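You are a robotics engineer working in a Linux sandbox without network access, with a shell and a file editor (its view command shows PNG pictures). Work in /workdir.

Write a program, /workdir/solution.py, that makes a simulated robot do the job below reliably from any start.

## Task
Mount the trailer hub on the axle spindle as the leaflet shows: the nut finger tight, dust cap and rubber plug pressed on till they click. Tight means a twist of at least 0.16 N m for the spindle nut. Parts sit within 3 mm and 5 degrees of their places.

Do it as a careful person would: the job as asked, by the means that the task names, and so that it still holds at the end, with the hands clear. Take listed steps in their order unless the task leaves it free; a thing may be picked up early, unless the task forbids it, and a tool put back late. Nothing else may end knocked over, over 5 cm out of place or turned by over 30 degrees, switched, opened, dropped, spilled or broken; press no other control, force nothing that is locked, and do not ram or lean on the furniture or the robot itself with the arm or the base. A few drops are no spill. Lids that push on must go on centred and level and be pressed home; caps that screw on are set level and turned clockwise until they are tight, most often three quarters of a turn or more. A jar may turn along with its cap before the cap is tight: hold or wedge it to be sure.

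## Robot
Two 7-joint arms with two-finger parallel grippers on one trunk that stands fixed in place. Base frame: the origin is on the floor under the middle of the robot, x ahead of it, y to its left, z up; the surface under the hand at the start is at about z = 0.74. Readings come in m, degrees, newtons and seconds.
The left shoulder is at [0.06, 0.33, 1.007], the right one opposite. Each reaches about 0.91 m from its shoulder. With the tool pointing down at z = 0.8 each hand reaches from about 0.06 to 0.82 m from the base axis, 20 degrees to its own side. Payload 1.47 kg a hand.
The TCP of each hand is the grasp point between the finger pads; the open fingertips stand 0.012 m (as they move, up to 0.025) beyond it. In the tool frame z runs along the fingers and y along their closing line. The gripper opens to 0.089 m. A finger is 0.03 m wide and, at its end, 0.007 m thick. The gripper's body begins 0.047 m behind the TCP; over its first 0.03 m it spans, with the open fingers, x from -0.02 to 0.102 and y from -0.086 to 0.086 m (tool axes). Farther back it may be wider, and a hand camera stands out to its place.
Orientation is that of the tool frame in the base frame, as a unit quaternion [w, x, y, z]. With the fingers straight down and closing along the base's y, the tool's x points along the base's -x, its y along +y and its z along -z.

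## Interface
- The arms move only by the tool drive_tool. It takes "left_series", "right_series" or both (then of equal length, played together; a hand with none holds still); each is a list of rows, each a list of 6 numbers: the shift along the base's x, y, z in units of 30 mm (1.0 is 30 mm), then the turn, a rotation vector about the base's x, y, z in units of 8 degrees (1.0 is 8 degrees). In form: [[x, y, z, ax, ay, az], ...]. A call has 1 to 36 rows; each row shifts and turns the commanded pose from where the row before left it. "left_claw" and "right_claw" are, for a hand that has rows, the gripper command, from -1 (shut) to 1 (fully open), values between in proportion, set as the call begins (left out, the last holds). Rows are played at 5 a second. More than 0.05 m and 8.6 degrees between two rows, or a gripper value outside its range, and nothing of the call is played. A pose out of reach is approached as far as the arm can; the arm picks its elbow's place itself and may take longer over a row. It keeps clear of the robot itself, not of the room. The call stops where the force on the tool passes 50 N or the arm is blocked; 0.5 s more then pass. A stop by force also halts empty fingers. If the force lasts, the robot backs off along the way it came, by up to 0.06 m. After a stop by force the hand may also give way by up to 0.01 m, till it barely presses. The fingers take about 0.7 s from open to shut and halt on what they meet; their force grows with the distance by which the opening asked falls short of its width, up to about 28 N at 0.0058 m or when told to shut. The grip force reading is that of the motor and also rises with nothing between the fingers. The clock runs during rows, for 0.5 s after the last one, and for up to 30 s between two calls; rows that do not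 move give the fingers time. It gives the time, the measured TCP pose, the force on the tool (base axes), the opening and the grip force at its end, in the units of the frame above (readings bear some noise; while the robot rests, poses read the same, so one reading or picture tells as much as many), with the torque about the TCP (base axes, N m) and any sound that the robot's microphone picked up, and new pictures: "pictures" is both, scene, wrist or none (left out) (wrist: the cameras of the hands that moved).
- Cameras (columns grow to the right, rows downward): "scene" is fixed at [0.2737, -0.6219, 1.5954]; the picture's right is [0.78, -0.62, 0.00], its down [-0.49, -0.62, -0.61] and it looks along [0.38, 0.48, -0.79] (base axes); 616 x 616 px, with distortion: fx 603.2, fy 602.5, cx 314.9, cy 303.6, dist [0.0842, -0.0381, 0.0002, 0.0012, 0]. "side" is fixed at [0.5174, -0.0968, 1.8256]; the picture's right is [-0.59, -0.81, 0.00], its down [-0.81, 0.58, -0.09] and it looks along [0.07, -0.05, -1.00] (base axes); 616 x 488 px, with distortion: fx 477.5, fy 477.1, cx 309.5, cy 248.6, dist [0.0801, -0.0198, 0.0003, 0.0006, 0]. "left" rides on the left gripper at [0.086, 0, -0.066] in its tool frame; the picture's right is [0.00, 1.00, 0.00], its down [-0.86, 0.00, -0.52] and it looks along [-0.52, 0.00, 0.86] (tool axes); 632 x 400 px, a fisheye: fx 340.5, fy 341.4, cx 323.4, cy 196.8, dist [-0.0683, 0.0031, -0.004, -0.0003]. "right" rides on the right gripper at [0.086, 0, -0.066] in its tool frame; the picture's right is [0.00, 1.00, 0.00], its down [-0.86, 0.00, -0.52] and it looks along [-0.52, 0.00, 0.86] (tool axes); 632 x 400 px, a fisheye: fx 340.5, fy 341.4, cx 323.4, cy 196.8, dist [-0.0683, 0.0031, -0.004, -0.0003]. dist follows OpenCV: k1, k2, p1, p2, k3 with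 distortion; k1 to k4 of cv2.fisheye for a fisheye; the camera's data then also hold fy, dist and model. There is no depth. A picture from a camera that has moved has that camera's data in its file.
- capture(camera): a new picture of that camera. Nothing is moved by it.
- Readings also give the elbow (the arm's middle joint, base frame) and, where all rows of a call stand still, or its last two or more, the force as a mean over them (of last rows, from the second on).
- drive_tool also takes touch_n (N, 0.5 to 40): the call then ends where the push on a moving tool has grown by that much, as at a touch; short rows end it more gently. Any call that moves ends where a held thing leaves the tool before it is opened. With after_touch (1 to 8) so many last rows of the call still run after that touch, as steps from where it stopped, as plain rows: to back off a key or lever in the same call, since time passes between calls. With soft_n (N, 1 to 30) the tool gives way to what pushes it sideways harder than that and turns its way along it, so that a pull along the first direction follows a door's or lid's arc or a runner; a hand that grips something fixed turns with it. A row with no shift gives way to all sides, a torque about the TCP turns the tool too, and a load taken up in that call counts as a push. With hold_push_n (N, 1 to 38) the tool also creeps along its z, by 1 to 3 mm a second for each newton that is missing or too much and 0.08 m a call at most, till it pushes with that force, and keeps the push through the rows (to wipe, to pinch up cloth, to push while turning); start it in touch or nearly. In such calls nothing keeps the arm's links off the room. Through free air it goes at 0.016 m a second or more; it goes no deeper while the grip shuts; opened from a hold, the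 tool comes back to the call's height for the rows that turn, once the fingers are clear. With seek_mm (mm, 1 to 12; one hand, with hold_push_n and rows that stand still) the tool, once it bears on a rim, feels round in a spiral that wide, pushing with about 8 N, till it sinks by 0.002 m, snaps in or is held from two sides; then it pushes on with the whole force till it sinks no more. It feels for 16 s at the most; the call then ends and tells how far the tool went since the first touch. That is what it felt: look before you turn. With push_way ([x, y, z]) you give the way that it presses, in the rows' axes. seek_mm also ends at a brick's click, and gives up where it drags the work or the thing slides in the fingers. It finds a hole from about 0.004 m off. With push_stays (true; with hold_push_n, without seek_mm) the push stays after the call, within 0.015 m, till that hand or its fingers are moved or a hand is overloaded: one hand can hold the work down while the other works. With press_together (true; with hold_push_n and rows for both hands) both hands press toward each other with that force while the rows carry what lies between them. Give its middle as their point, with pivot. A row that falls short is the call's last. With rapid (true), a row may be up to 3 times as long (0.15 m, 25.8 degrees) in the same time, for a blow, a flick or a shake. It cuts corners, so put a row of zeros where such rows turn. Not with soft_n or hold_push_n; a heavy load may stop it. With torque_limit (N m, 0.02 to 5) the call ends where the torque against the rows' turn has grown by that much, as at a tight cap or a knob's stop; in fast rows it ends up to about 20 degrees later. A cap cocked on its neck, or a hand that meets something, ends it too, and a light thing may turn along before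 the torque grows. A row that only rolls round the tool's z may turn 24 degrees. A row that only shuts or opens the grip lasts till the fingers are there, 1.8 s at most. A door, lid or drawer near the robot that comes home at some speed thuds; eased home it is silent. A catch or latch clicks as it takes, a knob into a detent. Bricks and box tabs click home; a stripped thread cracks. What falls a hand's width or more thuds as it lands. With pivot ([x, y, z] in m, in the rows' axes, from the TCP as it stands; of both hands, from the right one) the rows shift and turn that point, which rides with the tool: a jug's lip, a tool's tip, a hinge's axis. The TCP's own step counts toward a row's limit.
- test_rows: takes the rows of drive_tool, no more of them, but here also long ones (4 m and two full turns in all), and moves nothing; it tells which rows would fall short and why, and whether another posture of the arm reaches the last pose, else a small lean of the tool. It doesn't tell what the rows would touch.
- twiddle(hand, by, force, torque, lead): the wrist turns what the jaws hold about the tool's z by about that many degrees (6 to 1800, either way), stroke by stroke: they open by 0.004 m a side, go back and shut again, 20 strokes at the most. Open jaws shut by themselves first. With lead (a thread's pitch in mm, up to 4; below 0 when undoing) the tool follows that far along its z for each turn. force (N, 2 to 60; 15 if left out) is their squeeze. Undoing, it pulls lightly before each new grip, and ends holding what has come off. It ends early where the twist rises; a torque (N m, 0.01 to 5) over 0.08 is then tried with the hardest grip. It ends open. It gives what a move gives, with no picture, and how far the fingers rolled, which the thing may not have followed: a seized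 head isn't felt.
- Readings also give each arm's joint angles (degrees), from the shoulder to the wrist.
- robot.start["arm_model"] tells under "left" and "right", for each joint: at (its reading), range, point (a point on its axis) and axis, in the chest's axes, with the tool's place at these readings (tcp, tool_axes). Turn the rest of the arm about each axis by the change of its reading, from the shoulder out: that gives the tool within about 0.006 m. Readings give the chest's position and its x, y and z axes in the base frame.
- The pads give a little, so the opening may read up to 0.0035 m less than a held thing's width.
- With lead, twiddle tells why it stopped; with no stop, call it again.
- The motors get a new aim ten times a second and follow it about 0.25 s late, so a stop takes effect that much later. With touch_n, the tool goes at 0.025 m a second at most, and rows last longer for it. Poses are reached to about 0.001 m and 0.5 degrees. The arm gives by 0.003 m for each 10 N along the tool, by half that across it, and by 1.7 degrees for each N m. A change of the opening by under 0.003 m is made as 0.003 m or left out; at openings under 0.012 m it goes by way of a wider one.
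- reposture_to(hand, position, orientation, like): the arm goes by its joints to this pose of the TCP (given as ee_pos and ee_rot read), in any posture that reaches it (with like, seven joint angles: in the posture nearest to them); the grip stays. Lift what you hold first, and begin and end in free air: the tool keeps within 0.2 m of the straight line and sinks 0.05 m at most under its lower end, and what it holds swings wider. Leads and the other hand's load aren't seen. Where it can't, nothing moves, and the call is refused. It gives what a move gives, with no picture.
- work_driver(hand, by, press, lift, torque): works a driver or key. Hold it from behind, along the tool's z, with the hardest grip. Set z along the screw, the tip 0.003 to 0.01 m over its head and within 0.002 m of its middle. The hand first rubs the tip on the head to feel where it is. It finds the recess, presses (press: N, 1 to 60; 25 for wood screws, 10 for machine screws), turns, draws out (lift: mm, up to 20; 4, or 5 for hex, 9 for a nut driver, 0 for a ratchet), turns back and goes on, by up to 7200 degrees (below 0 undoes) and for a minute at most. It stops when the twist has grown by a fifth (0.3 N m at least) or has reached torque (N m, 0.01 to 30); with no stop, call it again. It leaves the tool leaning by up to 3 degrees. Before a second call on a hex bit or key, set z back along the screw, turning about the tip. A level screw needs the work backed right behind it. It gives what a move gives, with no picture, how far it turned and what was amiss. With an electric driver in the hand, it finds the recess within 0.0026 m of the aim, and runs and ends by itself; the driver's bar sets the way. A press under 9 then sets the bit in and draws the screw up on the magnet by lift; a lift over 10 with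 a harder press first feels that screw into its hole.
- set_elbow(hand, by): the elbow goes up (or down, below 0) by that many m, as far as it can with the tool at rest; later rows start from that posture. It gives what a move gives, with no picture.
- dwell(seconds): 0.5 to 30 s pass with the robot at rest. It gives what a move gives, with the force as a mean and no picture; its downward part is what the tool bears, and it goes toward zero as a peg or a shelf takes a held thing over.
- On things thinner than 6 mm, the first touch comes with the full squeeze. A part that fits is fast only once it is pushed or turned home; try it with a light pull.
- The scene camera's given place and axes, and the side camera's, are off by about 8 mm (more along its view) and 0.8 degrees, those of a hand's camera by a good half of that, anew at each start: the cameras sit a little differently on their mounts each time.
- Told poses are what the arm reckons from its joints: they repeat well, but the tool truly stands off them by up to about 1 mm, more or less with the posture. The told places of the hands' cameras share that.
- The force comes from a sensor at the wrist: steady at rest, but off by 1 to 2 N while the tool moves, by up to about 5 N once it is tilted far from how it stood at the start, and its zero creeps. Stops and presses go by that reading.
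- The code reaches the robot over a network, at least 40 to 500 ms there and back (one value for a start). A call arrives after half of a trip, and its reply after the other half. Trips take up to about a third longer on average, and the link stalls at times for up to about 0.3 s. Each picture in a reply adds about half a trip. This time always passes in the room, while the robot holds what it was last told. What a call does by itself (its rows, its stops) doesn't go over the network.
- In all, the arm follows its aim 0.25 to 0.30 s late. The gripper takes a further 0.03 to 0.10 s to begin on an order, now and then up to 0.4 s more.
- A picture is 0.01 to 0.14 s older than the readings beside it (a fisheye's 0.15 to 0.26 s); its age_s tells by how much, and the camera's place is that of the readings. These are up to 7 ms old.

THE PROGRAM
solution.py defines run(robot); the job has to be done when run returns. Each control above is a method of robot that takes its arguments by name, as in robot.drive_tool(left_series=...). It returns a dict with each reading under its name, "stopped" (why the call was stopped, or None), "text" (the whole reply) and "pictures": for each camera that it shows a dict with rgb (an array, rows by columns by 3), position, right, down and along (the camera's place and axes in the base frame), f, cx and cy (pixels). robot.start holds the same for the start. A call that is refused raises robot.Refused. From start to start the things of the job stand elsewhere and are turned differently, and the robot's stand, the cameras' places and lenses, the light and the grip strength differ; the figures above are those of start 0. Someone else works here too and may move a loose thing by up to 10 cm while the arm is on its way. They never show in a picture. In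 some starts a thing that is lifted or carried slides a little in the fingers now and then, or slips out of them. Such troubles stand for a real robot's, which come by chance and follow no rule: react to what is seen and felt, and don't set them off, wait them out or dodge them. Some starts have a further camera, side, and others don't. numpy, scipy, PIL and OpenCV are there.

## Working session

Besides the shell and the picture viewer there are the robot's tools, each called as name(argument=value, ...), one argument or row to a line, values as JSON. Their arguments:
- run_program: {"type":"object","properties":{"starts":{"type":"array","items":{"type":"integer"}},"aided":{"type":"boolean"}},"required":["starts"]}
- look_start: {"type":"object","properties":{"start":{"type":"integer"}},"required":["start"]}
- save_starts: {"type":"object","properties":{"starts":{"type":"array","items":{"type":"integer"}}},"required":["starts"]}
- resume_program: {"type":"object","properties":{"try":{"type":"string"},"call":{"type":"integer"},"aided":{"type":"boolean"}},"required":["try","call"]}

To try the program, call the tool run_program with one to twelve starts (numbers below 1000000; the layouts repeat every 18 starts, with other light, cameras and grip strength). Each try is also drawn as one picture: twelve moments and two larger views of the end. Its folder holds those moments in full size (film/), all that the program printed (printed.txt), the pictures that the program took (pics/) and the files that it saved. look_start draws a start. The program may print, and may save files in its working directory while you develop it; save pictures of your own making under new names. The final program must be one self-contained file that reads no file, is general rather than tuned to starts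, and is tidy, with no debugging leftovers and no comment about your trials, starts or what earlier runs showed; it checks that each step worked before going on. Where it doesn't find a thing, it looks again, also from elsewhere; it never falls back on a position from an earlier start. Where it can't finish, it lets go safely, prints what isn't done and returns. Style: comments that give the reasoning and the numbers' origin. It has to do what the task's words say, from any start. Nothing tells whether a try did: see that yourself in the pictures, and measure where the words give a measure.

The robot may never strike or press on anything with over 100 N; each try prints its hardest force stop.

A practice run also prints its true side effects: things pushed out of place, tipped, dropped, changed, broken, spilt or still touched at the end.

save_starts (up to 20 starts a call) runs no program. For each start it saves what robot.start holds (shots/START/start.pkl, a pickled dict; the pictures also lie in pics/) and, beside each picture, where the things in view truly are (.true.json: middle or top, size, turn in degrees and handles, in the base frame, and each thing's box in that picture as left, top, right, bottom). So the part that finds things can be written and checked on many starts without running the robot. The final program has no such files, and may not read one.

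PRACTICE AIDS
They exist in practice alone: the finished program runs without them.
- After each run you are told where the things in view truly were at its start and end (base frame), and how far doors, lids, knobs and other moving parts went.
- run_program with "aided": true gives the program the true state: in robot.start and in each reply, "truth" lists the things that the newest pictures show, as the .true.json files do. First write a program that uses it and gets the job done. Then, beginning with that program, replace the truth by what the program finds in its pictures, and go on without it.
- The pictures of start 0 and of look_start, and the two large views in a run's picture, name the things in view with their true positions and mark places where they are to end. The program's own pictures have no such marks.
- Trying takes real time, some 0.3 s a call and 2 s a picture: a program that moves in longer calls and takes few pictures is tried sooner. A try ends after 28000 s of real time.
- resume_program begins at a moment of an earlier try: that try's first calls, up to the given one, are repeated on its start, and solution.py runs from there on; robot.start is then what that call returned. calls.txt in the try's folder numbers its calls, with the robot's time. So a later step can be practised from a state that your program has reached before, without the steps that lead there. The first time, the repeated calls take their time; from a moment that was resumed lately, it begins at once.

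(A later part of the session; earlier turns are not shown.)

```bash
cd /workdir && cat src/c_arm.py src/d_bench.py
```

```text
# ---------------------------------------------------------------- moving

class Arm:
    """One arm with its gripper and camera. Every move starts from the measured pose."""

    FULL_OPENING = 88.9
    WRIST_REACH = 644  # shoulder to wrist is 649 mm with the elbow straight
    TURNS = (40, 320)  # yaw from the arm's own bearing that the last joint's 175 degrees allow

    def __init__(self, robot, name):
        self.robot, self.name, self.side = robot, name, 1 if name == "left" else -1
        start = robot.start
        first_joint = start["arm_model"][name]["point"][0] @ np.array(start["chest axes"])
        self.shoulder = 1000 * (start["chest position"] + first_joint)
        self.mount = np.zeros(6)
        self.spindle = None  # the spindle's foot in this arm's own reckoning, if it reaches there
        self.read(start)

    def read(self, reply):
        place = 1000 * np.array(reply[self.name + "_ee_pos"])
        self.axes = Rotation.from_quat(np.roll(reply[self.name + "_ee_rot"], -1))
        _, across, along = self.axes.as_matrix().T
        # Yaws a full turn apart are not the same to the last joint, so its angle picks the one.
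        self.joints = reply[self.name + "_joint angles"]
        about = self.yaw_for(place, 180 + self.joints[6])
        yaw = about + (np.degrees(np.arctan2(-across[0], across[1])) - about + 180) % 360 - 180
        self.pose = np.r_[place, yaw, np.degrees(np.arctan2(along[:2] @ heading(yaw), -along[2]))]
        self.opening = 1000 * reply[self.name + "_grip_width"]
        self.grip_force = reply[self.name + "_grasp_force"]
        self.force = np.array(reply[self.name + "_contact_force"])
        self.heard = reply.get("heard") or ""

    def point(self, offset):
        """Where a point of the tool frame is now."""
        return self.pose[:3] + self.axes.apply(offset)

    def offset_of(self, point):
        return self.axes.inv().apply(point - self.pose[:3])

    def yaw_for(self, place, turn):
        """The yaw that is `turn` from the arm's bearing to a place; at 180 the last joint is centred."""
        x, y = place[:2] - self.shoulder[:2]
        return np.degrees(np.arctan2(y, x)) + self.side * turn

    def turn_for(self, place, yaw):
        return (self.side * (yaw - self.yaw_for(place, 0))) % 360

    def spare_reach(self, pose):
        """The wrist lies 247 mm behind the TCP and 76 mm to the shoulder's side of the tool."""
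        along = tool_axes(*pose[3:]).apply((0, 0, 1))
        back = self.shoulder - (pose[:3] - 247 * along)
        sideways = back - (back @ along) * along
        return self.WRIST_REACH - np.linalg.norm(back - 76 * sideways / np.linalg.norm(sideways))

    def within_reach(self, pose):
        """The pose, drawn toward the shoulder as far as need be."""
        pose = np.array(pose, float)
        while self.spare_reach(pose) < 0:
            pose[:2] -= 3 * heading(self.yaw_for(pose, 0))
        return pose

    def call(self, control, **arguments):
        """Use one of the robot's controls; returns why it was stopped, if it was."""
        try:
            reply = getattr(self.robot, control)(**arguments)
        except self.robot.Refused as refusal:
            raise Trouble(f"the {self.name} arm refuses: {refusal}") from refusal
        self.read(reply)
        if "left the tool" in (reply["stopped"] or ""):
            raise Lost(f"a part slipped out of the {self.name} hand")
        return reply["stopped"]

    def play(self, rows, opening=None, **options):
        """Play rows of (shift, rotation vector). Only a stop that the options ask for is no trouble."""
        arguments = {self.name + "_series": (np.array(rows, float) / (30, 30, 30, 8, 8, 8)).tolist()}
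        if opening is not None:
            arguments[self.name + "_claw"] = 2 * min(opening / self.FULL_OPENING, 1) - 1
        stop = self.call("drive_tool", **arguments, **options)
        if stop and not options:
            raise Trouble(f"the {self.name} arm was {stop}")
        return stop

    def move(self, goal, opening=None, stride=40):
        """Go in a straight line through free air."""
        goal = np.array(goal, float)
        for _ in range(5):
            gap = goal - self.pose
            count = int(max(np.linalg.norm(gap[:3]) / stride, np.hypot(*gap[3:]) / 7.5)) + 1
            path = np.linspace(self.pose, goal, count + 1)[:35]  # a call has 36 rows at the most
            axes = [self.axes] + [tool_axes(*pose[3:]) for pose in path[1:]]
            turns = [(b * a.inv()).as_rotvec(degrees=True) for a, b in zip(axes, axes[1:])]
            self.play(np.r_[np.c_[np.diff(path[:, :3], axis=0), turns], np.zeros((2, 6))], opening)
            if np.abs(goal - self.pose).max() < 2:
                return
        raise Trouble(f"the {self.name} arm does not get to where it should")

    def twist(self):
        """How far the first joint has drifted from facing the hand."""
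        return abs(self.joints[0] + self.side * self.yaw_for(self.pose, 0))

    def untwist(self, joints):
        """Take the posture nearest to these angles, with the tool where it is."""
        self.call("reposture_to", hand=self.name, position=(self.pose[:3] / 1000).tolist(),
                  orientation=np.roll(self.axes.as_quat(), 1).tolist(), like=list(joints))

    def glide(self, place, axes):
        """Go slowly to any place and axes, by the shortest turn."""
        way = np.r_[place - self.pose[:3], (axes * self.axes.inv()).as_rotvec(degrees=True)]
        self.play([way / 28] * 28 + [np.zeros(6)] * 2)
        if np.linalg.norm(place - self.pose[:3]) > 8:
            raise Trouble(f"the {self.name} arm does not get to where it should")

    def settle(self, goal, offset=(0, 0, 0)):
        """Bring a point of the tool down onto a place, to within some tenths of a mm.

        The joints move in steps, which scatter the tool by about 0.3 mm. So the aim
        is put right by the mean of four readings on the way.
        """
        for k, z in enumerate(np.linspace(self.point(offset)[2], goal[2], 5)[1:], 1):
            shift = (at_height(goal, z) - self.point(offset)) / (k, k, 1)
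            count = int(np.linalg.norm(shift) / 15) + 1
            self.play([np.r_[shift / count, 0, 0, 0]] * count)

    def rise(self, z):
        """Go straight up to at least this height."""
        if self.pose[2] < z - 2:
            self.move(self.within_reach(np.r_[self.pose[:2], z, self.pose[3:]]), stride=25)

    def lower(self, depth, touch=5, stride=3):
        """Go straight down so far, or to a touch; says whether something was touched."""
        count = min(int(max(depth, 0) / stride) + 1, 36)
        return bool(self.play([[0, 0, -max(depth, 0) / count, 0, 0, 0]] * count, touch_n=touch))

    def grip(self, opening):
        self.play(np.zeros((2, 6)), opening)

    def look(self):
        view = View(self.robot.capture(camera=self.name)["pictures"][self.name], self.mount)
        for block in hand_blocks(self.opening)[:6]:
            view.hide(self.point(block))
        return view


@dataclass
class Hold:
    """How a part sits in a hand, or is to."""
    arm: Arm
    part: Part
    shape: Part         # the part as it is seen and gripped: itself, or upside down
    offset: np.ndarray  # the middle of its underside, in the tool frame
    pitch: float        # the tool's pitch at which the part is level
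    bite: float         # height of the fingertips on the part
    room: float = 18    # the fingers come down this much wider than the part
    yaw: float = 0.0    # the tool's yaw less the part's
    neat: bool = True   # fit for mounting; any other hold only serves to bring the part into the open

    def place(self):
        return self.arm.point(self.offset)

    def gape(self):
        return self.shape.width + self.room

    def pose_for(self, place, yaw, axis=UP):
        """The pose that has the part at a place, as near to that axis as the tool's pitch can bring it."""
        pitch = self.pitch - np.degrees(np.arctan2(axis[:2] @ heading(yaw), axis[2]))
        return np.r_[place - tool_axes(yaw, pitch).apply(self.offset), yaw, pitch]

    def over(self, pose, z):
        """The pose above another at which the part and the fingertips are no lower than z."""
        under = tool_axes(*pose[3:]).apply(self.offset)[2] + min(self.bite, 0)
        return np.r_[pose[:2], z - under + self.shape.radius * abs(np.sin(np.radians(pose[4] - self.pitch))), pose[3:]]

    def body(self):
        """Points (tool frame) that fill the hand and outline the part."""
        rim = self.shape.radius * heading(np.arange(0, 360, 15))
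        return np.concatenate([*hand_blocks(self.shape.width),
                               self.offset + tool_axes(0, self.pitch).inv().apply(at_height(rim, 0))])

    def check(self):
        """Make sure that the part is between the fingers."""
        if self.part is SEAL:  # too soft to tell by the grip's force, or for the robot to notice its loss
            plan = Plan([self.arm.look()], self.place(), 24, self.place()[2] + SEAL.height)
            orange = np.mean(np.linalg.norm(tints(plan.tone) - ORANGE, axis=-1) < 0.2)
            note("orange", orange)
            held = orange > 0.06  # it fills a fifth of this square
        else:
            held = self.arm.grip_force > 4
        if not held:
            raise Lost(f"the {self.part.name} is not in the hand")

    def measure(self):
        """See where the part is in the fingers now."""
        self.check()
        if self.part is SEAL:  # squeezed, it is no longer round; its bore is wide enough to do without
            return
        arm, place, view = self.arm, self.place(), self.arm.look()
        # One view can hardly tell lower from nearer. The grip is good to 2 mm, so more than that is a slide down.
        fit = max((trace([view], place - slide * UP, self.shape.bold_edges(), blur=0.5, reach=2.5)
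                   for slide in (0, 4, 6, 8, 10, 12)), key=lambda fit: fit.share - apart(fit.place, place) / 20)
        note("held", self.part.name, arm.opening, arm.grip_force, arm.offset_of(fit.place) - self.offset, fit.share, "err", _err(self.part, fit.place, arm))
        if fit.share < 0.25:
            raise Trouble(f"the {self.part.name} does not sit well in the hand")
        self.offset = arm.offset_of(fit.place)


# ---------------------------------------------------------------- what stands where

@dataclass
class Lying:
    """How a loose part lies."""
    place: np.ndarray  # the middle of its underside
    yaw: float         # see yaw_of
    shape: Part        # the part itself, or upside down
    axis: np.ndarray   # UP itself if it lies flat

    def top(self):
        return self.place[2] + self.shape.height * self.axis[2] + self.shape.radius * np.hypot(*self.axis[:2])


def block(xy, top, radius=0, half=(0, 0), yaw=0):
    """Something that stands on the table: a cylinder, or a box with these half sides."""
    return (*xy[:2], top, radius, *half, yaw)


def beside(points, blocks):
    """How far each point lies outside each block, seen from above."""
    to = points[:, None, :2] - blocks[:, :2]
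    along, across = (abs((to * heading(blocks[:, 6] + 90 * k)).sum(-1)) - blocks[:, 4 + k] for k in (0, 1))
    return np.hypot(np.maximum(along, 0), np.maximum(across, 0)) - blocks[:, 3]


class Bench:
    """The table, the spindle and the leaflet, and the parts that still lie loose."""

    SURE = 0.42  # a part scores 0.5 to 0.85 as itself; anything else stays under 0.33

    def __init__(self, views, table):
        self.table, self.loose, self.mounted, self.rest = table, {}, [], None
        self.felt = []  # things that were met but not seen
        self.handled = set()  # once lifted, a part may fall and land any way up
        self.find_spindle(views)
        self.find_leaflet(views)
        plan = Plan(views, *AREA, table, 4.0)
        wood = cv2.erode((is_wood(plan.tone) & plan.seen).astype(np.uint8), np.ones((9, 9)), borderValue=0)
        self.top = cv2.convexHull(plan.xy[wood > 0].astype(np.float32))
        self.update_all(views)

    def find_spindle(self, views):
        plan = Plan(views, *AREA, self.table + PLATE_TOP, 2.0)
        off_red = np.linalg.norm(tints(plan.tone) - RED, axis=-1)
        score, plate = plan.best(-(plan.ring_mean(off_red, 45) + plan.ring_mean(off_red, 62)) / 2)
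        if score < -0.25:
            raise Trouble("the spindle's red plate is not to be seen")
        plan = Plan(views, plate, 60, self.table + PLATE_TOP)  # the spindle's foot is the plate's dark middle
        dark = np.linalg.norm(tints(plan.tone) - RED, axis=-1) > 0.25
        plate = plan.best(plan.ring_mean(dark.astype(np.float32), 20) - 1.0 * (apart(plan.xy, plate) > 15))[1]
        plan = Plan(views, plate, 24, self.table + SPINDLE_TOP, 0.5)
        near = apart(plan.xy, plate) < 10
        self.spindle = at_height(plan.best(plan.ring_edge(SPINDLE_TIP_RADIUS) - 1.0 * ~near)[1], self.table)
        self.plate_yaw = polygon_yaw(views, self.spindle, self.table + PLATE_TOP, 4, 2 * PLATE_HALF)

    def find_leaflet(self, views):
        """The leaflet's lower edge: a line of its width with paper behind, and wood before and beside."""
        plan = Plan(views, *AREA, self.table, 4.0)
        paper = (~is_wood(plan.tone) & plan.seen).astype(np.float32)
        fits = []
        for yaw in range(-45, 46, 2):
            xy = cells((0, 0), 125, 4.0)
            behind, aside = xy @ heading(yaw), abs(xy @ heading(yaw + 90))
            inside = (abs(behind - 12) < 12) & (aside < LEAFLET_HALF)
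            around = (abs(behind) < 24) & (aside < LEAFLET_HALF + 40) & ~inside
            score = cv2.filter2D(paper, -1, inside / inside.sum() - around / around.sum(), borderType=cv2.BORDER_CONSTANT)
            fits.append((*plan.best(score - 1.0 * (plan.xy[..., 0] < self.spindle[0])), yaw))
        self.leaflet = max(fits, key=lambda fit: fit[0])[1:]

    def hide_stack(self, views):
        for view, (x, y, top, radius, *_) in product(views, self.stack()):
            rim = np.array([x, y]) + radius * heading(np.arange(0, 360, 20))
            view.hide(np.r_[at_height(rim, top), at_height(rim, max(top - 60, self.table))])

    def clutter(self, views):
        """A map of where something lies on the table or the plate: 3 views in 4 see neither wood nor red there."""
        self.hide_stack(views)
        xy, odd, seen = cells(*AREA, 2.0), 0, 0
        for view in views:
            plane = at_height(xy, self.table + 6)
            tone = view.sample(view.tone, plane)
            counts = (view.sample(view.valid, plane) > 0.5) & (apart(xy, view.place) < 450)
            for share in (0.15, 0.3, 0.5, 0.7):  # the leaflet may stand in the line of sight
                sight = plane[counts] + share * (view.place - plane[counts])
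                counts[counts] = sight[:, 2] > self.leaflet_height(sight[:, :2], margin=10)
            red = (np.linalg.norm(tints(tone) - RED, axis=-1) < 0.17) & (apart(xy, self.spindle) < 1.5 * PLATE_HALF)
            odd, seen = odd + (counts & ~is_wood(tone) & ~red), seen + counts
        top = cv2.fillPoly(np.zeros(odd.shape), [np.rint((self.top - xy[0, 0]) / 2).astype(np.int32)], 1)
        return xy, (odd > 0.75 * seen) & (top > 0) & (self.leaflet_height(xy, margin=10) == self.table)

    def strays(self, views, part):
        """Spots where something of the part's size lies that is not accounted for, the likeliest first."""
        xy, odd = self.clutter(views)
        known = np.array(self.stack()[:1] + self.bolts() + [b for other in self.loose for b in self.outline(other)])
        odd[odd] = beside(xy[odd], known).min(1) > 3
        disc = apart(cells((0, 0), 2 * int(part.radius / 2) + 3, 2.0), (0, 0)) < part.radius + 2
        filled, spots = cv2.filter2D(odd.astype(np.float32), -1, disc / disc.sum()), []
        while filled.max() > 0.2 and len(spots) < 3:  # a ring, or a part on its side, fills a third of its disc
            spots.append(xy[np.unravel_index(filled.argmax(), filled.shape)])
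            note("stray", spots[-1], filled.max())
            filled[apart(xy, spots[-1]) < 2 * part.radius] = 0
        return [at_height(spot, self.table) for spot in spots]

    def update_all(self, views):
        xy, odd = self.clutter(views)
        xy = xy[cv2.erode(odd.astype(np.uint8), np.ones((3, 3))) > 0]
        if len(xy):
            self.update(views, (xy.max(0) + xy.min(0)) / 2, np.ptp(xy, axis=0) / 2 + 40)

    def update(self, views, centre, half):
        """Look around a centre for the parts that lie flat; returns those that were seen.

        A part that has been handled is only sought where it was left.
        """
        self.hide_stack(views)
        plan_at = cache(lambda z: Plan(views, centre, half, z))
        plan, finds = plan_at(self.table + SEAL.edges[0].height), []
        for part in PARTS[len(self.mounted):]:
            known = self.loose.get(part)
            if known and not plan.at(np.pad(plan.seen[25:-25, 25:-25], 25), known.place[:2]):
                continue  # where it lay is not in view, so there is no ground to think it elsewhere
            if part not in self.handled:
                poses = [(part, self.table + z, True) for z in ((0, REST_TOP) if part is WASHER else (0,))]
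            else:
                poses = [(known.shape, known.place[2], self.lies_at(part, plan.xy))] if known and known.axis is UP else []
            finds += [(part, shape, z, np.where(where, likeness(shape, lambda height: plan_at(z + height)), -1))
                      for shape, z, where in poses]
        # One ring can pass for another, so the best fit claims its ground first. The hub, whose bore
        # looks like several parts, comes before all, and then the parts that lie where they lay.
        seen, taken = [], self.leaflet_height(plan.xy) > self.table
        while finds:
            peaks = [plan.best(np.where(taken, -1, score)) for *_, score in finds]
            ranks = [score + (score > self.SURE) * (2 * (part is HUB) + self.lies_at(part, xy))
                     for (score, xy), (part, *_) in zip(peaks, finds)]
            (score, xy), (part, shape, z, _) = max(zip(ranks, peaks, finds), key=lambda entry: entry[0])[1:]
            if score < self.SURE:
                break
            place = at_height(xy, z)
            note("seen", part.name, shape is part, place, score) if not self.lies_at(part, xy) else 0
            self.loose[part] = Lying(place, yaw_of(part, views, place), shape, UP)
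            if z == self.table + REST_TOP:
                self.rest = self.loose[part]
            seen.append(part)
            taken |= apart(plan.xy, place) < part.radius + 10
            finds = [find for find in finds if find[0] is not part]
        return seen

    def record(self, part, views, shape, fit):
        """Note how a fallen part lies. With nothing near to lean on, it lies flat on the table."""
        gap = beside(fit.place[None], self.obstacles(part)).min() - part.radius
        flat = tilt(fit.axis) < 6 and fit.place[2] < self.table + 2.5 or gap > 3 and tilt(fit.axis) < 25
        place = at_height(fit.place, self.table) if flat else fit.place
        self.loose[part] = Lying(place, yaw_of(part, views, place), shape, UP if flat else fit.axis)

    def inside(self, place):
        """How far a place is from the table's edge."""
        return cv2.pointPolygonTest(self.top, tuple(place[:2]), True)

    def lies_at(self, part, xy):
        return part in self.loose and apart(self.loose[part].place, xy) < 8

    def leaflet_height(self, xy, margin=0):
        edge, yaw = self.leaflet
        behind, aside = (xy - edge) @ heading(yaw) + margin, abs((xy - edge) @ heading(yaw + 90))
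        return self.table + np.clip(behind / np.tan(LEAFLET_LEAN), 0, LEAFLET_TOP) * (aside < LEAFLET_HALF + 20)

    def stack(self, mounted=None):
        """The spindle with what is on it."""
        sizes = [(45, 23), (95, 16), (SPINDLE_TOP, 11)]
        for part in self.mounted if mounted is None else mounted:
            sizes += [(part.seat + FLANGE_TOP, 64), (part.seat + STUD_TOP, 57), (part.seat + part.height, 29)] \
                if part is HUB else [(part.seat + part.height, part.radius)]
        return [block(self.spindle, self.table + top, radius) for top, radius in sizes]

    def bolts(self):
        return [block(self.spindle[:2] + 79 * heading(self.plate_yaw + turn), self.table + 14, 8) for turn in range(45, 360, 90)]

    def outline(self, part):
        lying = self.loose[part]
        if part is not HUB:
            return [block(lying.place, lying.top(), part.radius)]
        studs = lying.place[:2] + STUD_CIRCLE * heading(lying.yaw + np.arange(0, 360, 90))
        return [*(block(xy, lying.place[2] + STUD_TOP, 8) for xy in studs),
                block(lying.place, lying.place[2] + FLANGE_TOP, 64), block(lying.place, lying.top(), 29)]

    def obstacles(self, but=None, mounted=None):
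        """All that stands on the table, except the part that is to be taken."""
        blocks = self.stack(mounted) + self.bolts() + self.felt
        blocks += [block(self.spindle, self.table + PLATE_TOP, 0, (PLATE_HALF, PLATE_HALF), self.plate_yaw)]
        for part in self.loose:
            blocks += self.outline(part) if part is not but else self.outline(part)[:4] if part is HUB else []
        if self.rest and self.rest is not self.loose.get(but):
            blocks += [block(self.rest.place, self.table + top, 1, half, self.rest.yaw)
                       for top, half in ((REST_BASE, REST_HALF), (REST_TOP, RIDGE_HALF))]
        return np.array(blocks)

    def clearance(self, points, blocks):
        """The least gap between points and what stands on the table; the way up from them is as free.

        Heights are better known than outlines, so a gap above a thing counts 2.5 mm more.
        """
        low = points[points[:, 2] < blocks[:, 2].max(initial=0) + 20]
        gaps = np.maximum(beside(low, blocks), low[:, 2:] - blocks[:, 2] + 2.5).min(initial=20)
        over_leaflet = points[:, 2] - self.leaflet_height(points[:, :2], margin=8)
        return min(gaps, np.sin(LEAFLET_LEAN) * np.min(np.where(over_leaflet < points[:, 2] - self.table, over_leaflet, 999)))

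    def high(self):
        """The height at which whatever moves over the table clears all on it."""
        return max(top for _, _, top, *_ in self.stack()) + 15

    def low(self):
        """The height that clears the loose things, wherever someone may have pushed them."""
        return max([self.table + REST_TOP] + [lying.top() for lying in self.loose.values()]) + 15
```

```bash
cd /workdir && cat src/e_plan.py src/z_dev.py dev/exp_drop.py dev/off.py dev/sum.sh
```

```text
# ---------------------------------------------------------------- choosing hands and poses

class Planner:
    """Weighs reach, the last joint's range and the room round the hand."""

    PITCHES = ((0, 0), (-10, 3), (10, 6), (-20, 8), (20, 14), (-30, 14), (-40, 20))  # each with its cost

    def __init__(self, bench, arms):
        self.bench, self.arms = bench, arms

    def best_pose(self, hold, place, yaws, blocks, axis=UP):
        """The cost and pose that bring a hold to a place with most room and reach to spare."""
        arm, best = hold.arm, (np.inf, None)
        hand = np.concatenate(hand_blocks(hold.gape()))
        blocks = blocks[apart(blocks, place) < 220]
        for yaw in yaws:
            turn = arm.turn_for(place, yaw)
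            pose = hold.pose_for(place, arm.yaw_for(place, turn), axis)
            spare = min(arm.spare_reach(pose), arm.spare_reach(hold.over(pose, self.bench.high())))
            cost = abs(turn - 180) / 60 + max(20 - spare, 0) / 10
            if Arm.TURNS[0] <= turn <= Arm.TURNS[1] and spare >= 0 and cost < best[0]:
                gap = self.bench.clearance(pose[:3] + tool_axes(*pose[3:]).apply(hand), blocks)
                cost += max(16 - gap, 0) ** 2 / 10
                if gap > (3 if hold.neat else 1) and cost < best[0]:
                    best = cost, pose
        return best

    def grasp(self, arm, part, shape, pitch=0, floor=-np.inf):
        """The hold on a level part, with the fingertips no lower than a floor (counted from its underside)."""
        corner = 8 * np.sign(pitch)  # a leaning finger takes the part near its lower corner
        bite = max(shape.bite, floor + corner * np.sin(np.radians(pitch)))
        offset = (corner, 0, fingertip(shape.squeeze)) + tool_axes(0, pitch).inv().apply(-bite * UP)
        return Hold(arm, part, shape, offset, pitch, bite)

    def ways_to_pick(self, part, mounted=None):
        """(cost, hold, pose) for each hand and pitch that can take a part that lies flat."""
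        lying, blocks = self.bench.loose[part], self.bench.obstacles(part, mounted)
        if part is NUT:  # by its flats
            turns = np.arange(30, 360, 60)
        elif part is HUB:  # between its studs
            turns = np.arange(45, 360, 90)
        elif lying is self.bench.rest:  # beside the ridge
            turns = (0, -10, 10, -20, 20, 180, 170, 190, 160, 200)
        else:
            turns = np.arange(0, 360, 10)
        for arm, (pitch, price) in product(self.arms, self.PITCHES * (lying.axis is UP)):
            hold = self.grasp(arm, part, lying.shape, pitch, self.bench.table - lying.place[2])
            cost, pose = self.best_pose(hold, lying.place, lying.yaw + np.array(turns), blocks)
            if pose is not None:
                hold.yaw = pose[3] - lying.yaw
                yield cost + price, hold, pose

    def ways_to_free(self, part):
        """(cost, hold, pose) for a part that leans or lies in a corner: any grip that gets it out.

        The fingers shut along its level diameter, open only a little, and may take it with a
        corner of their pads or with their very tips.
        """
        bench, lying = self.bench, self.bench.loose[part]
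        shape, axis, blocks = lying.shape, lying.axis, bench.obstacles(part)
        downhill = np.degrees(np.arctan2(axis[1], axis[0]))
        turns = [turn for turn in range(0, 360, 10) if tilt(axis) * abs(np.sin(np.radians(turn))) < 12]
        touching = STUD_TOP - 3 if part is HUB else max(shape.height / 2, shape.bite + 4)  # where the pads meet it
        room = min(2 * part.radius - part.width + 7, 12)
        for arm, turn, (pitch, price) in product(self.arms, turns, self.PITCHES):
            yaw, along = downhill + turn, tool_axes(downhill + turn, pitch)
            level = pitch + np.degrees(np.arctan2(axis[:2] @ heading(yaw), axis[2]))
            for shift, depth in product((0, -6, 6, -11, 11), (6, 3, 0.5) if abs(level) < 46 else ()):
                offset = (shift, 0, fingertip(shape.squeeze) - depth) + along.inv().apply(-touching * axis) * (1, 0, 1)
                hold = Hold(arm, part, shape, offset, level, touching - depth, room, neat=False)
                tips = hold.pose_for(lying.place, yaw, axis)[:3] + along.apply([(x, 0, fingertip(shape.width)) for x in (-15, 15)])
                if tips[:, 2].min() > bench.table:
                    cost, pose = self.best_pose(hold, lying.place, [yaw], blocks, axis)
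                    if pose is not None:
                        yield cost + price + abs(shift) + 3 * (6 - depth) + abs(np.sin(np.radians(turn))) * tilt(axis), hold, pose

    def way_to_drag(self, part):
        """The arm, the pose of its shut fingers on a part, and the shift that draws the part into the open."""
        bench, lying = self.bench, self.bench.loose[part]
        blocks, ways = bench.obstacles(part), []
        walls = blocks[blocks[:, 2] > lying.place[2] + 2]
        for arm, way in product(self.arms, at_height(heading(np.arange(0, 360, 20)), 0)):
            path = lying.place + np.outer(np.linspace(5, 50, 6), way)
            room = np.minimum(beside(path, walls).min(1) - part.radius, 20)
            if bench.inside(path[-1]) < 20 or bench.leaflet_height(path[-1, :2], margin=part.radius + 40) > bench.table:
                continue
            shut = Hold(arm, part, lying.shape, np.array([0, 0, fingertip(0)]), 0, 0, -lying.shape.width, neat=False)
            for out, (shut.pitch, price) in product((0, 0.6, 1), self.PITCHES[:5]):  # from its middle to its rim
                spot = lying.place + lean_of(lying.axis).apply(out * part.radius * way + lying.shape.height * UP)
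                cost, pose = self.best_pose(shut, spot, np.arange(0, 360, 20), blocks)
                if pose is not None and arm.spare_reach(pose + np.r_[50 * way, 0, 0]) > 0:
                    cost += price + 8 * out - room.mean() - 4 * min(room.min(), 0) - 30 * (way @ lying.axis)
                    ways.append((cost, arm, pose, 50 * way))
        if not ways:
            raise Trouble(f"no hand can get at the {part.name}")
        return min(ways, key=lambda way: way[0])[1:]

    def way_onto_spindle(self, hold):
        part, arm, bench = hold.part, hold.arm, self.bench
        if arm.spindle is None or hold.shape is not part or not hold.neat or abs(hold.pitch) > (0 if part is NUT else 15):
            return np.inf, None
        # The leaflet shows the studs on the plate's diagonals.
        yaws = bench.plate_yaw + 45 + hold.yaw + np.arange(0, 360, 90) if part is HUB else np.arange(0, 360, 10)
        blocks = np.reshape([b for other in bench.loose if other is not part for b in bench.outline(other)], (-1, 7))
        return self.best_pose(hold, arm.spindle + UP * (part.seat if part is HUB else max(part.seat, 80)), yaws, blocks)

    def way_to_free_spot(self, hold):
        """A pose that sets the part down nearby in the open, in easy reach of a hand that reaches the spindle."""
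        bench, radius = self.bench, hold.part.radius
        blocks, spots = bench.obstacles(hold.part, bench.mounted + [HUB]), cells(AREA[0], (38, 78), 20.0).reshape(-1, 2)
        room = beside(spots, blocks).min(1) - radius
        inside = np.array([bench.inside(spot) for spot in spots]) - radius
        reach = np.min([abs(apart(spots, arm.shoulder) - 480) for arm in self.arms if self.above(arm) is not None], 0)
        costs = (apart(spots, hold.place()) + 10 * np.maximum(70 - room, 0) + 4 * np.maximum(100 - inside, 0)
                 + 20 * np.maximum(reach - 150, 0))
        fit = (room > 12) & (inside > 5) & (bench.leaflet_height(spots, margin=radius + 60) == bench.table)
        for spot in spots[fit][np.argsort(costs[fit])]:
            pose = self.best_pose(hold, at_height(spot, bench.table), np.arange(0, 360, 15), blocks)[1]
            if pose is not None:
                return pose
        raise Trouble(f"there is no free spot to set the {hold.part.name} down")

    def choose(self, part):
        """The best hold and pose to take a part; one that cannot go straight onto the spindle costs more."""
        ways = [(cost + min(self.way_onto_spindle(hold)[0], 20), hold, pose) for cost, hold, pose in self.ways_to_pick(part)]
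        ways = ways or list(self.ways_to_free(part))
        if not ways:
            raise Trouble(f"no hand can get at the {part.name}")
        return min(ways, key=lambda way: way[0])[1:]

    def above(self, arm):
        """The pose with upright fingers over the spindle, if this arm reaches it with all parts on."""
        if arm.spindle is not None:
            pose = np.r_[arm.spindle + (0, 0, PLUG.seat + PLUG.height + 27), arm.yaw_for(arm.spindle, 180), 0]
            if arm.spare_reach(pose) > 0:
                return arm.within_reach(np.r_[pose[:2], self.bench.high() + 25, pose[3:]])
        return None

    def way_over_table(self, hold, goal):
        """The poses by which a part is carried to above a goal.

        It stays low, where it cannot fall far, till the stack or the leaflet is in the way.
        """
        bench, start = self.bench, hold.arm.pose
        z, body, blocks = max(bench.low(), hold.place()[2]), hold.body(), bench.obstacles(hold.part)
        path = np.linspace(hold.over(start, z), hold.over(goal, z), 40)
        for k, pose in enumerate(path):
            if bench.clearance(pose[:3] + tool_axes(*pose[3:]).apply(body), blocks) < 12:
                turning, z = path[max(k - 1, 0)], max(z, bench.high())
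                return [path[0], turning][:2 * bool(k)] + [hold.over(turning, z), hold.over(goal, z)]
        return [path[0], path[-1]]




# ---- development hook
import sys, pickle, traceback
np.set_printoptions(precision=2, suppress=True, linewidth=200)
_LOG, _N = [], [0]
_ZS = {'grease seal': 789, 'large bearing': 802, 'trailer hub': 824, 'small bearing': 855, 'thrust washer': 864, 'spindle nut': 873, 'nut retainer': 877, 'dust cap': 877, 'grease plug': 901}
def note(*a):
    _LOG.append("%d %s" % (_N[0], " ".join(("%.2f" % x if isinstance(x, float) else str(x)) for x in a)))
_TR = {}
def _err(part, place, arm):
    t = _TR.get(list(_ZS)[[0,1,2,3,4,5,6,7,8][[p.name for p in PARTS].index(part.name)]])
    if t is None: return "-"
    return "%s t%s" % (arm.axes.inv().apply(place + (0, 0, part.height / 2) - 1000 * np.array(t["centre"])).round(1), t.get("tilt"))
def _tell(r):
    return "; ".join("%s %s t%s" % (t["name"], np.round(1000 * np.array(t["centre"])).astype(int), t.get("tilt")) for t in r.get("truth", []) if t["name"] in _ZS)
class _Spy:
    def __init__(s, robot): s.r = robot; s.start = robot.start; s.Refused = robot.Refused; s.calls = []
    def __getattr__(s, name):
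        def call(**kw):
            r = getattr(s.r, name)(**kw); _N[0] += 1
            if name == "capture": _TR.clear(); _TR.update({t["name"]: t for t in r.get("truth", [])})
            f, who = sys._getframe(1), []
            while f and len(who) < 5: who.append(f.f_code.co_name); f = f.f_back
            s.calls.append((_N[0], name, who, kw, {k: v for k, v in r.items() if k != "pictures"}))
            extra = [l for l in r.get("text", "").split("\n") if l and not l.startswith(("time_s", "left_", "right_", "chest")) and name != "capture"]
            extra = [l for l in extra if "joints allow" not in l and "as much as was asked" not in l and "stops so far" not in l]
            if extra: _LOG.append("   %d [%s] %s" % (_N[0], "<".join(who[1:3]), " / ".join(extra)[:400]))
            if "truth" in s.start and any("left the tool" in l or "thud" in l for l in extra):
                _LOG.append("   DROP at %s %s: %s" % (r["left_ee_pos"], r["right_ee_pos"], _tell(s.capture(camera="scene"))))
            return r
        return call
_run = run
def _see(job, part):
    if "truth" not in job.arms[0].robot.start: return "-"
    for c in ("scene", "left", "right"):
        for t in job.arms[0].robot.capture(camera=c)["truth"]:
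            if t["name"] == list(_ZS)[PARTS.index(part)]: return "%s t%s" % (1000 * np.array(t["centre"]), t["tilt"])
def _truth(job): note('TRUTH', _tell(job.arms[0].robot.capture(camera='scene')))
def run(robot):
    spy = _Spy(robot)
    try: globals().get('_exp', _run)(spy)
    except Exception: _LOG.append(traceback.format_exc()); print(_LOG[-1][-600:])
    if "truth" in spy.start: _LOG.append("END " + _tell(spy.capture(camera="scene")))
    open("log.txt", "w").write("\n".join(_LOG) + "\n"); pickle.dump(spy.calls, open("calls.pkl", "wb"))
    print(_N[0], "calls;", [l[:90] for l in _LOG if "TROUBLE" in l][:6])

import random
_carry, _done = Job.carry, set()
def _dcarry(self, goal):
    hold, arm = self.hold, self.hold.arm
    if hold.part in _done or apart(goal, self.bench.spindle) > 40: return _carry(self, goal)
    _done.add(hold.part)
    path = np.array([arm.pose] + self.planner.way_over_table(hold, goal))
    s = np.r_[0, np.cumsum(np.linalg.norm(np.diff(path[:, :3], axis=0), axis=1) + 1e-6)]
    u = s[-1] - random.random() * min(s[-1], 260)
    for p, k in zip(path[1:], s[1:]):
        if k < u: arm.move(p, stride=25)
    arm.move([np.interp(u, s, c) for c in path.T], stride=25)
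    at = hold.place() - self.bench.spindle
    arm.grip(hold.shape.width + 6); arm.grip(hold.shape.width + 25); arm.rise(self.bench.high() + 25)
    note("XDROP", hold.part.name, "r %.0f z %.0f" % (np.hypot(*at[:2]), at[2]), "spindle", self.bench.spindle[:2], "->", _see(self, hold.part))
    raise Lost("x")
Job.carry = _dcarry
import sys,glob,time,pickle; sys.path[:0]=['/workdir/dev']
import cam
src=''.join(open(f).read() for f in sorted(glob.glob('/workdir/src/[a-y]_*.py')))
exec(compile(src,'sol','exec'))
np.set_printoptions(precision=2,suppress=True,linewidth=200)
TN=dict(zip(PARTS,['grease seal','large bearing','trailer hub','small bearing','thrust washer','spindle nut','nut retainer','dust cap','grease plug']))
def mkview(f,mount=np.zeros(6),opening=88.9):
    c=cam.load(f); v=View(c,mount)
    A=np.array([[0,1,0],[-0.857,0,-0.515],[-0.515,0,0.857]]); R=v.told_axes.T@A; tcp=v.told_place-R@np.array([86,0,-66.])
    b=hand_blocks(opening)
    for k in range(6): v.hide(tcp+b[k]@R.T)
    return v
def survey(s,run='011'):
    try: return [mkview(f,m) for f,m in pickle.load(open(f'/tmp/sv_{run}_{s}.pkl','rb'))]
    except FileNotFoundError: pass
    out=[];rec=[]
    for h in('right','left'):
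        fs=sorted(glob.glob(f'/workdir/runs/{run}_start{s}/pics/*_{h}.png'))[1:9]
        vs=[mkview(f) for f in fs]; m,z=calibrate(vs,740.); print(s,h,m,round(z,2)); out+=vs; rec+=[(f,m) for f in fs]
    pickle.dump(rec,open(f'/tmp/sv_{run}_{s}.pkl','wb')); return out
def load_run(d):
    "calls, and {call number: picture file}"
    calls=pickle.load(open(d+'/calls.pkl','rb')); fs=sorted(f for f in glob.glob(d+'/pics/*.png') if '/000_' not in f)
    fs.sort(key=lambda f:int(f.split('/')[-1].split('_')[0]))
    caps=[c for c in calls if c[1]=='capture']; assert len(caps)==len(fs),(len(caps),len(fs))
    return calls,{c[0]:f for c,f in zip(caps,fs)}
def cal_run(d):
    calls,P=load_run(d); k=sorted(P); out={}; V=[]
    for h,ks in(('right',k[:8]),('left',k[8:16])):
        vs=[mkview(P[i]) for i in ks]; out[h],z=calibrate(vs,740.); V+=vs; print(h,out[h],z)
    return calls,P,out,V
def endviews(s,run='018'):
    d=f'/workdir/runs/{run}_start{s}'; M,T=pickle.load(open(d+'/end.pkl','rb'))
    fs=sorted([f for f in glob.glob(d+'/pics/*.png') if 'scene' not in f and 'side' not in f],key=lambda f:int(f.split('/')[-1].split('_')[0]))[-16:]
    return [mkview(f,M[0 if 'right' in f else 1]) for f in fs]
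def toimg(p): return np.clip(np.exp(p.tone)*(170,140,100),0,255).astype(np.uint8)
def crop(v,c,half=42,n=200):
    u=v.project(np.array(c,float)); k=half*v.focal[0]/np.linalg.norm(c-v.place)
    return cv2.resize(cv2.getRectSubPix(v.rgb,(int(2*k),int(2*k)),tuple(map(float,u))),(n,n),interpolation=cv2.INTER_CUBIC)
def nearviews(V,c,k):
    c=np.array(c,float); ok=[v for v in V if v.sample(v.valid,c.reshape(1,1,3))[0,0]>0.5]
    return sorted(ok,key=lambda v:np.linalg.norm(v.place-c))[:k]
import re
def run_views(run):
    "calls and a function: call number -> View, with the run's own mounts"
    calls,P=load_run('/workdir/runs/'+run); log=open(f'/workdir/runs/{run}/log.txt').read(); M={}
    for h,a in re.findall(r'mount (\w+) \[(.*?)\]\n',log): M[h]=np.array([float(x) for x in re.findall(r'-?\d+\.\d+',a.replace('float64',''))])
    if len(M)<2: M={**cal_run('/workdir/runs/'+run)[2],**M}
    W={}; w={'left':88.9,'right':88.9}
    for n,nm,who,kw,r in calls:
        for h in w:
            if h+'_grip_width' in r: w[h]=1000*r[h+'_grip_width']
        if nm=='capture' and kw['camera'] in M: W[n]=(kw['camera'],w[kw['camera']],who)
    return calls,W,lambda n:mkview(P[n],M[W[n][0]],W[n][1])
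#!/bin/bash
# sum.sh RUNGLOB [pattern]
cd /workdir; for d in runs/$1; do echo "== $d"; grep -E "${2:-XDROP|TROUBLE|examined|drag|handover|studs|Error|False \[|DROP at}" $d/log.txt | grep -v "TROUBLE x" | sed -E 's/np.float64//g; s/  +/ /g; s/(DROP at [^:]*):.*/\1/' | cut -c1-${3:-170}; done
```

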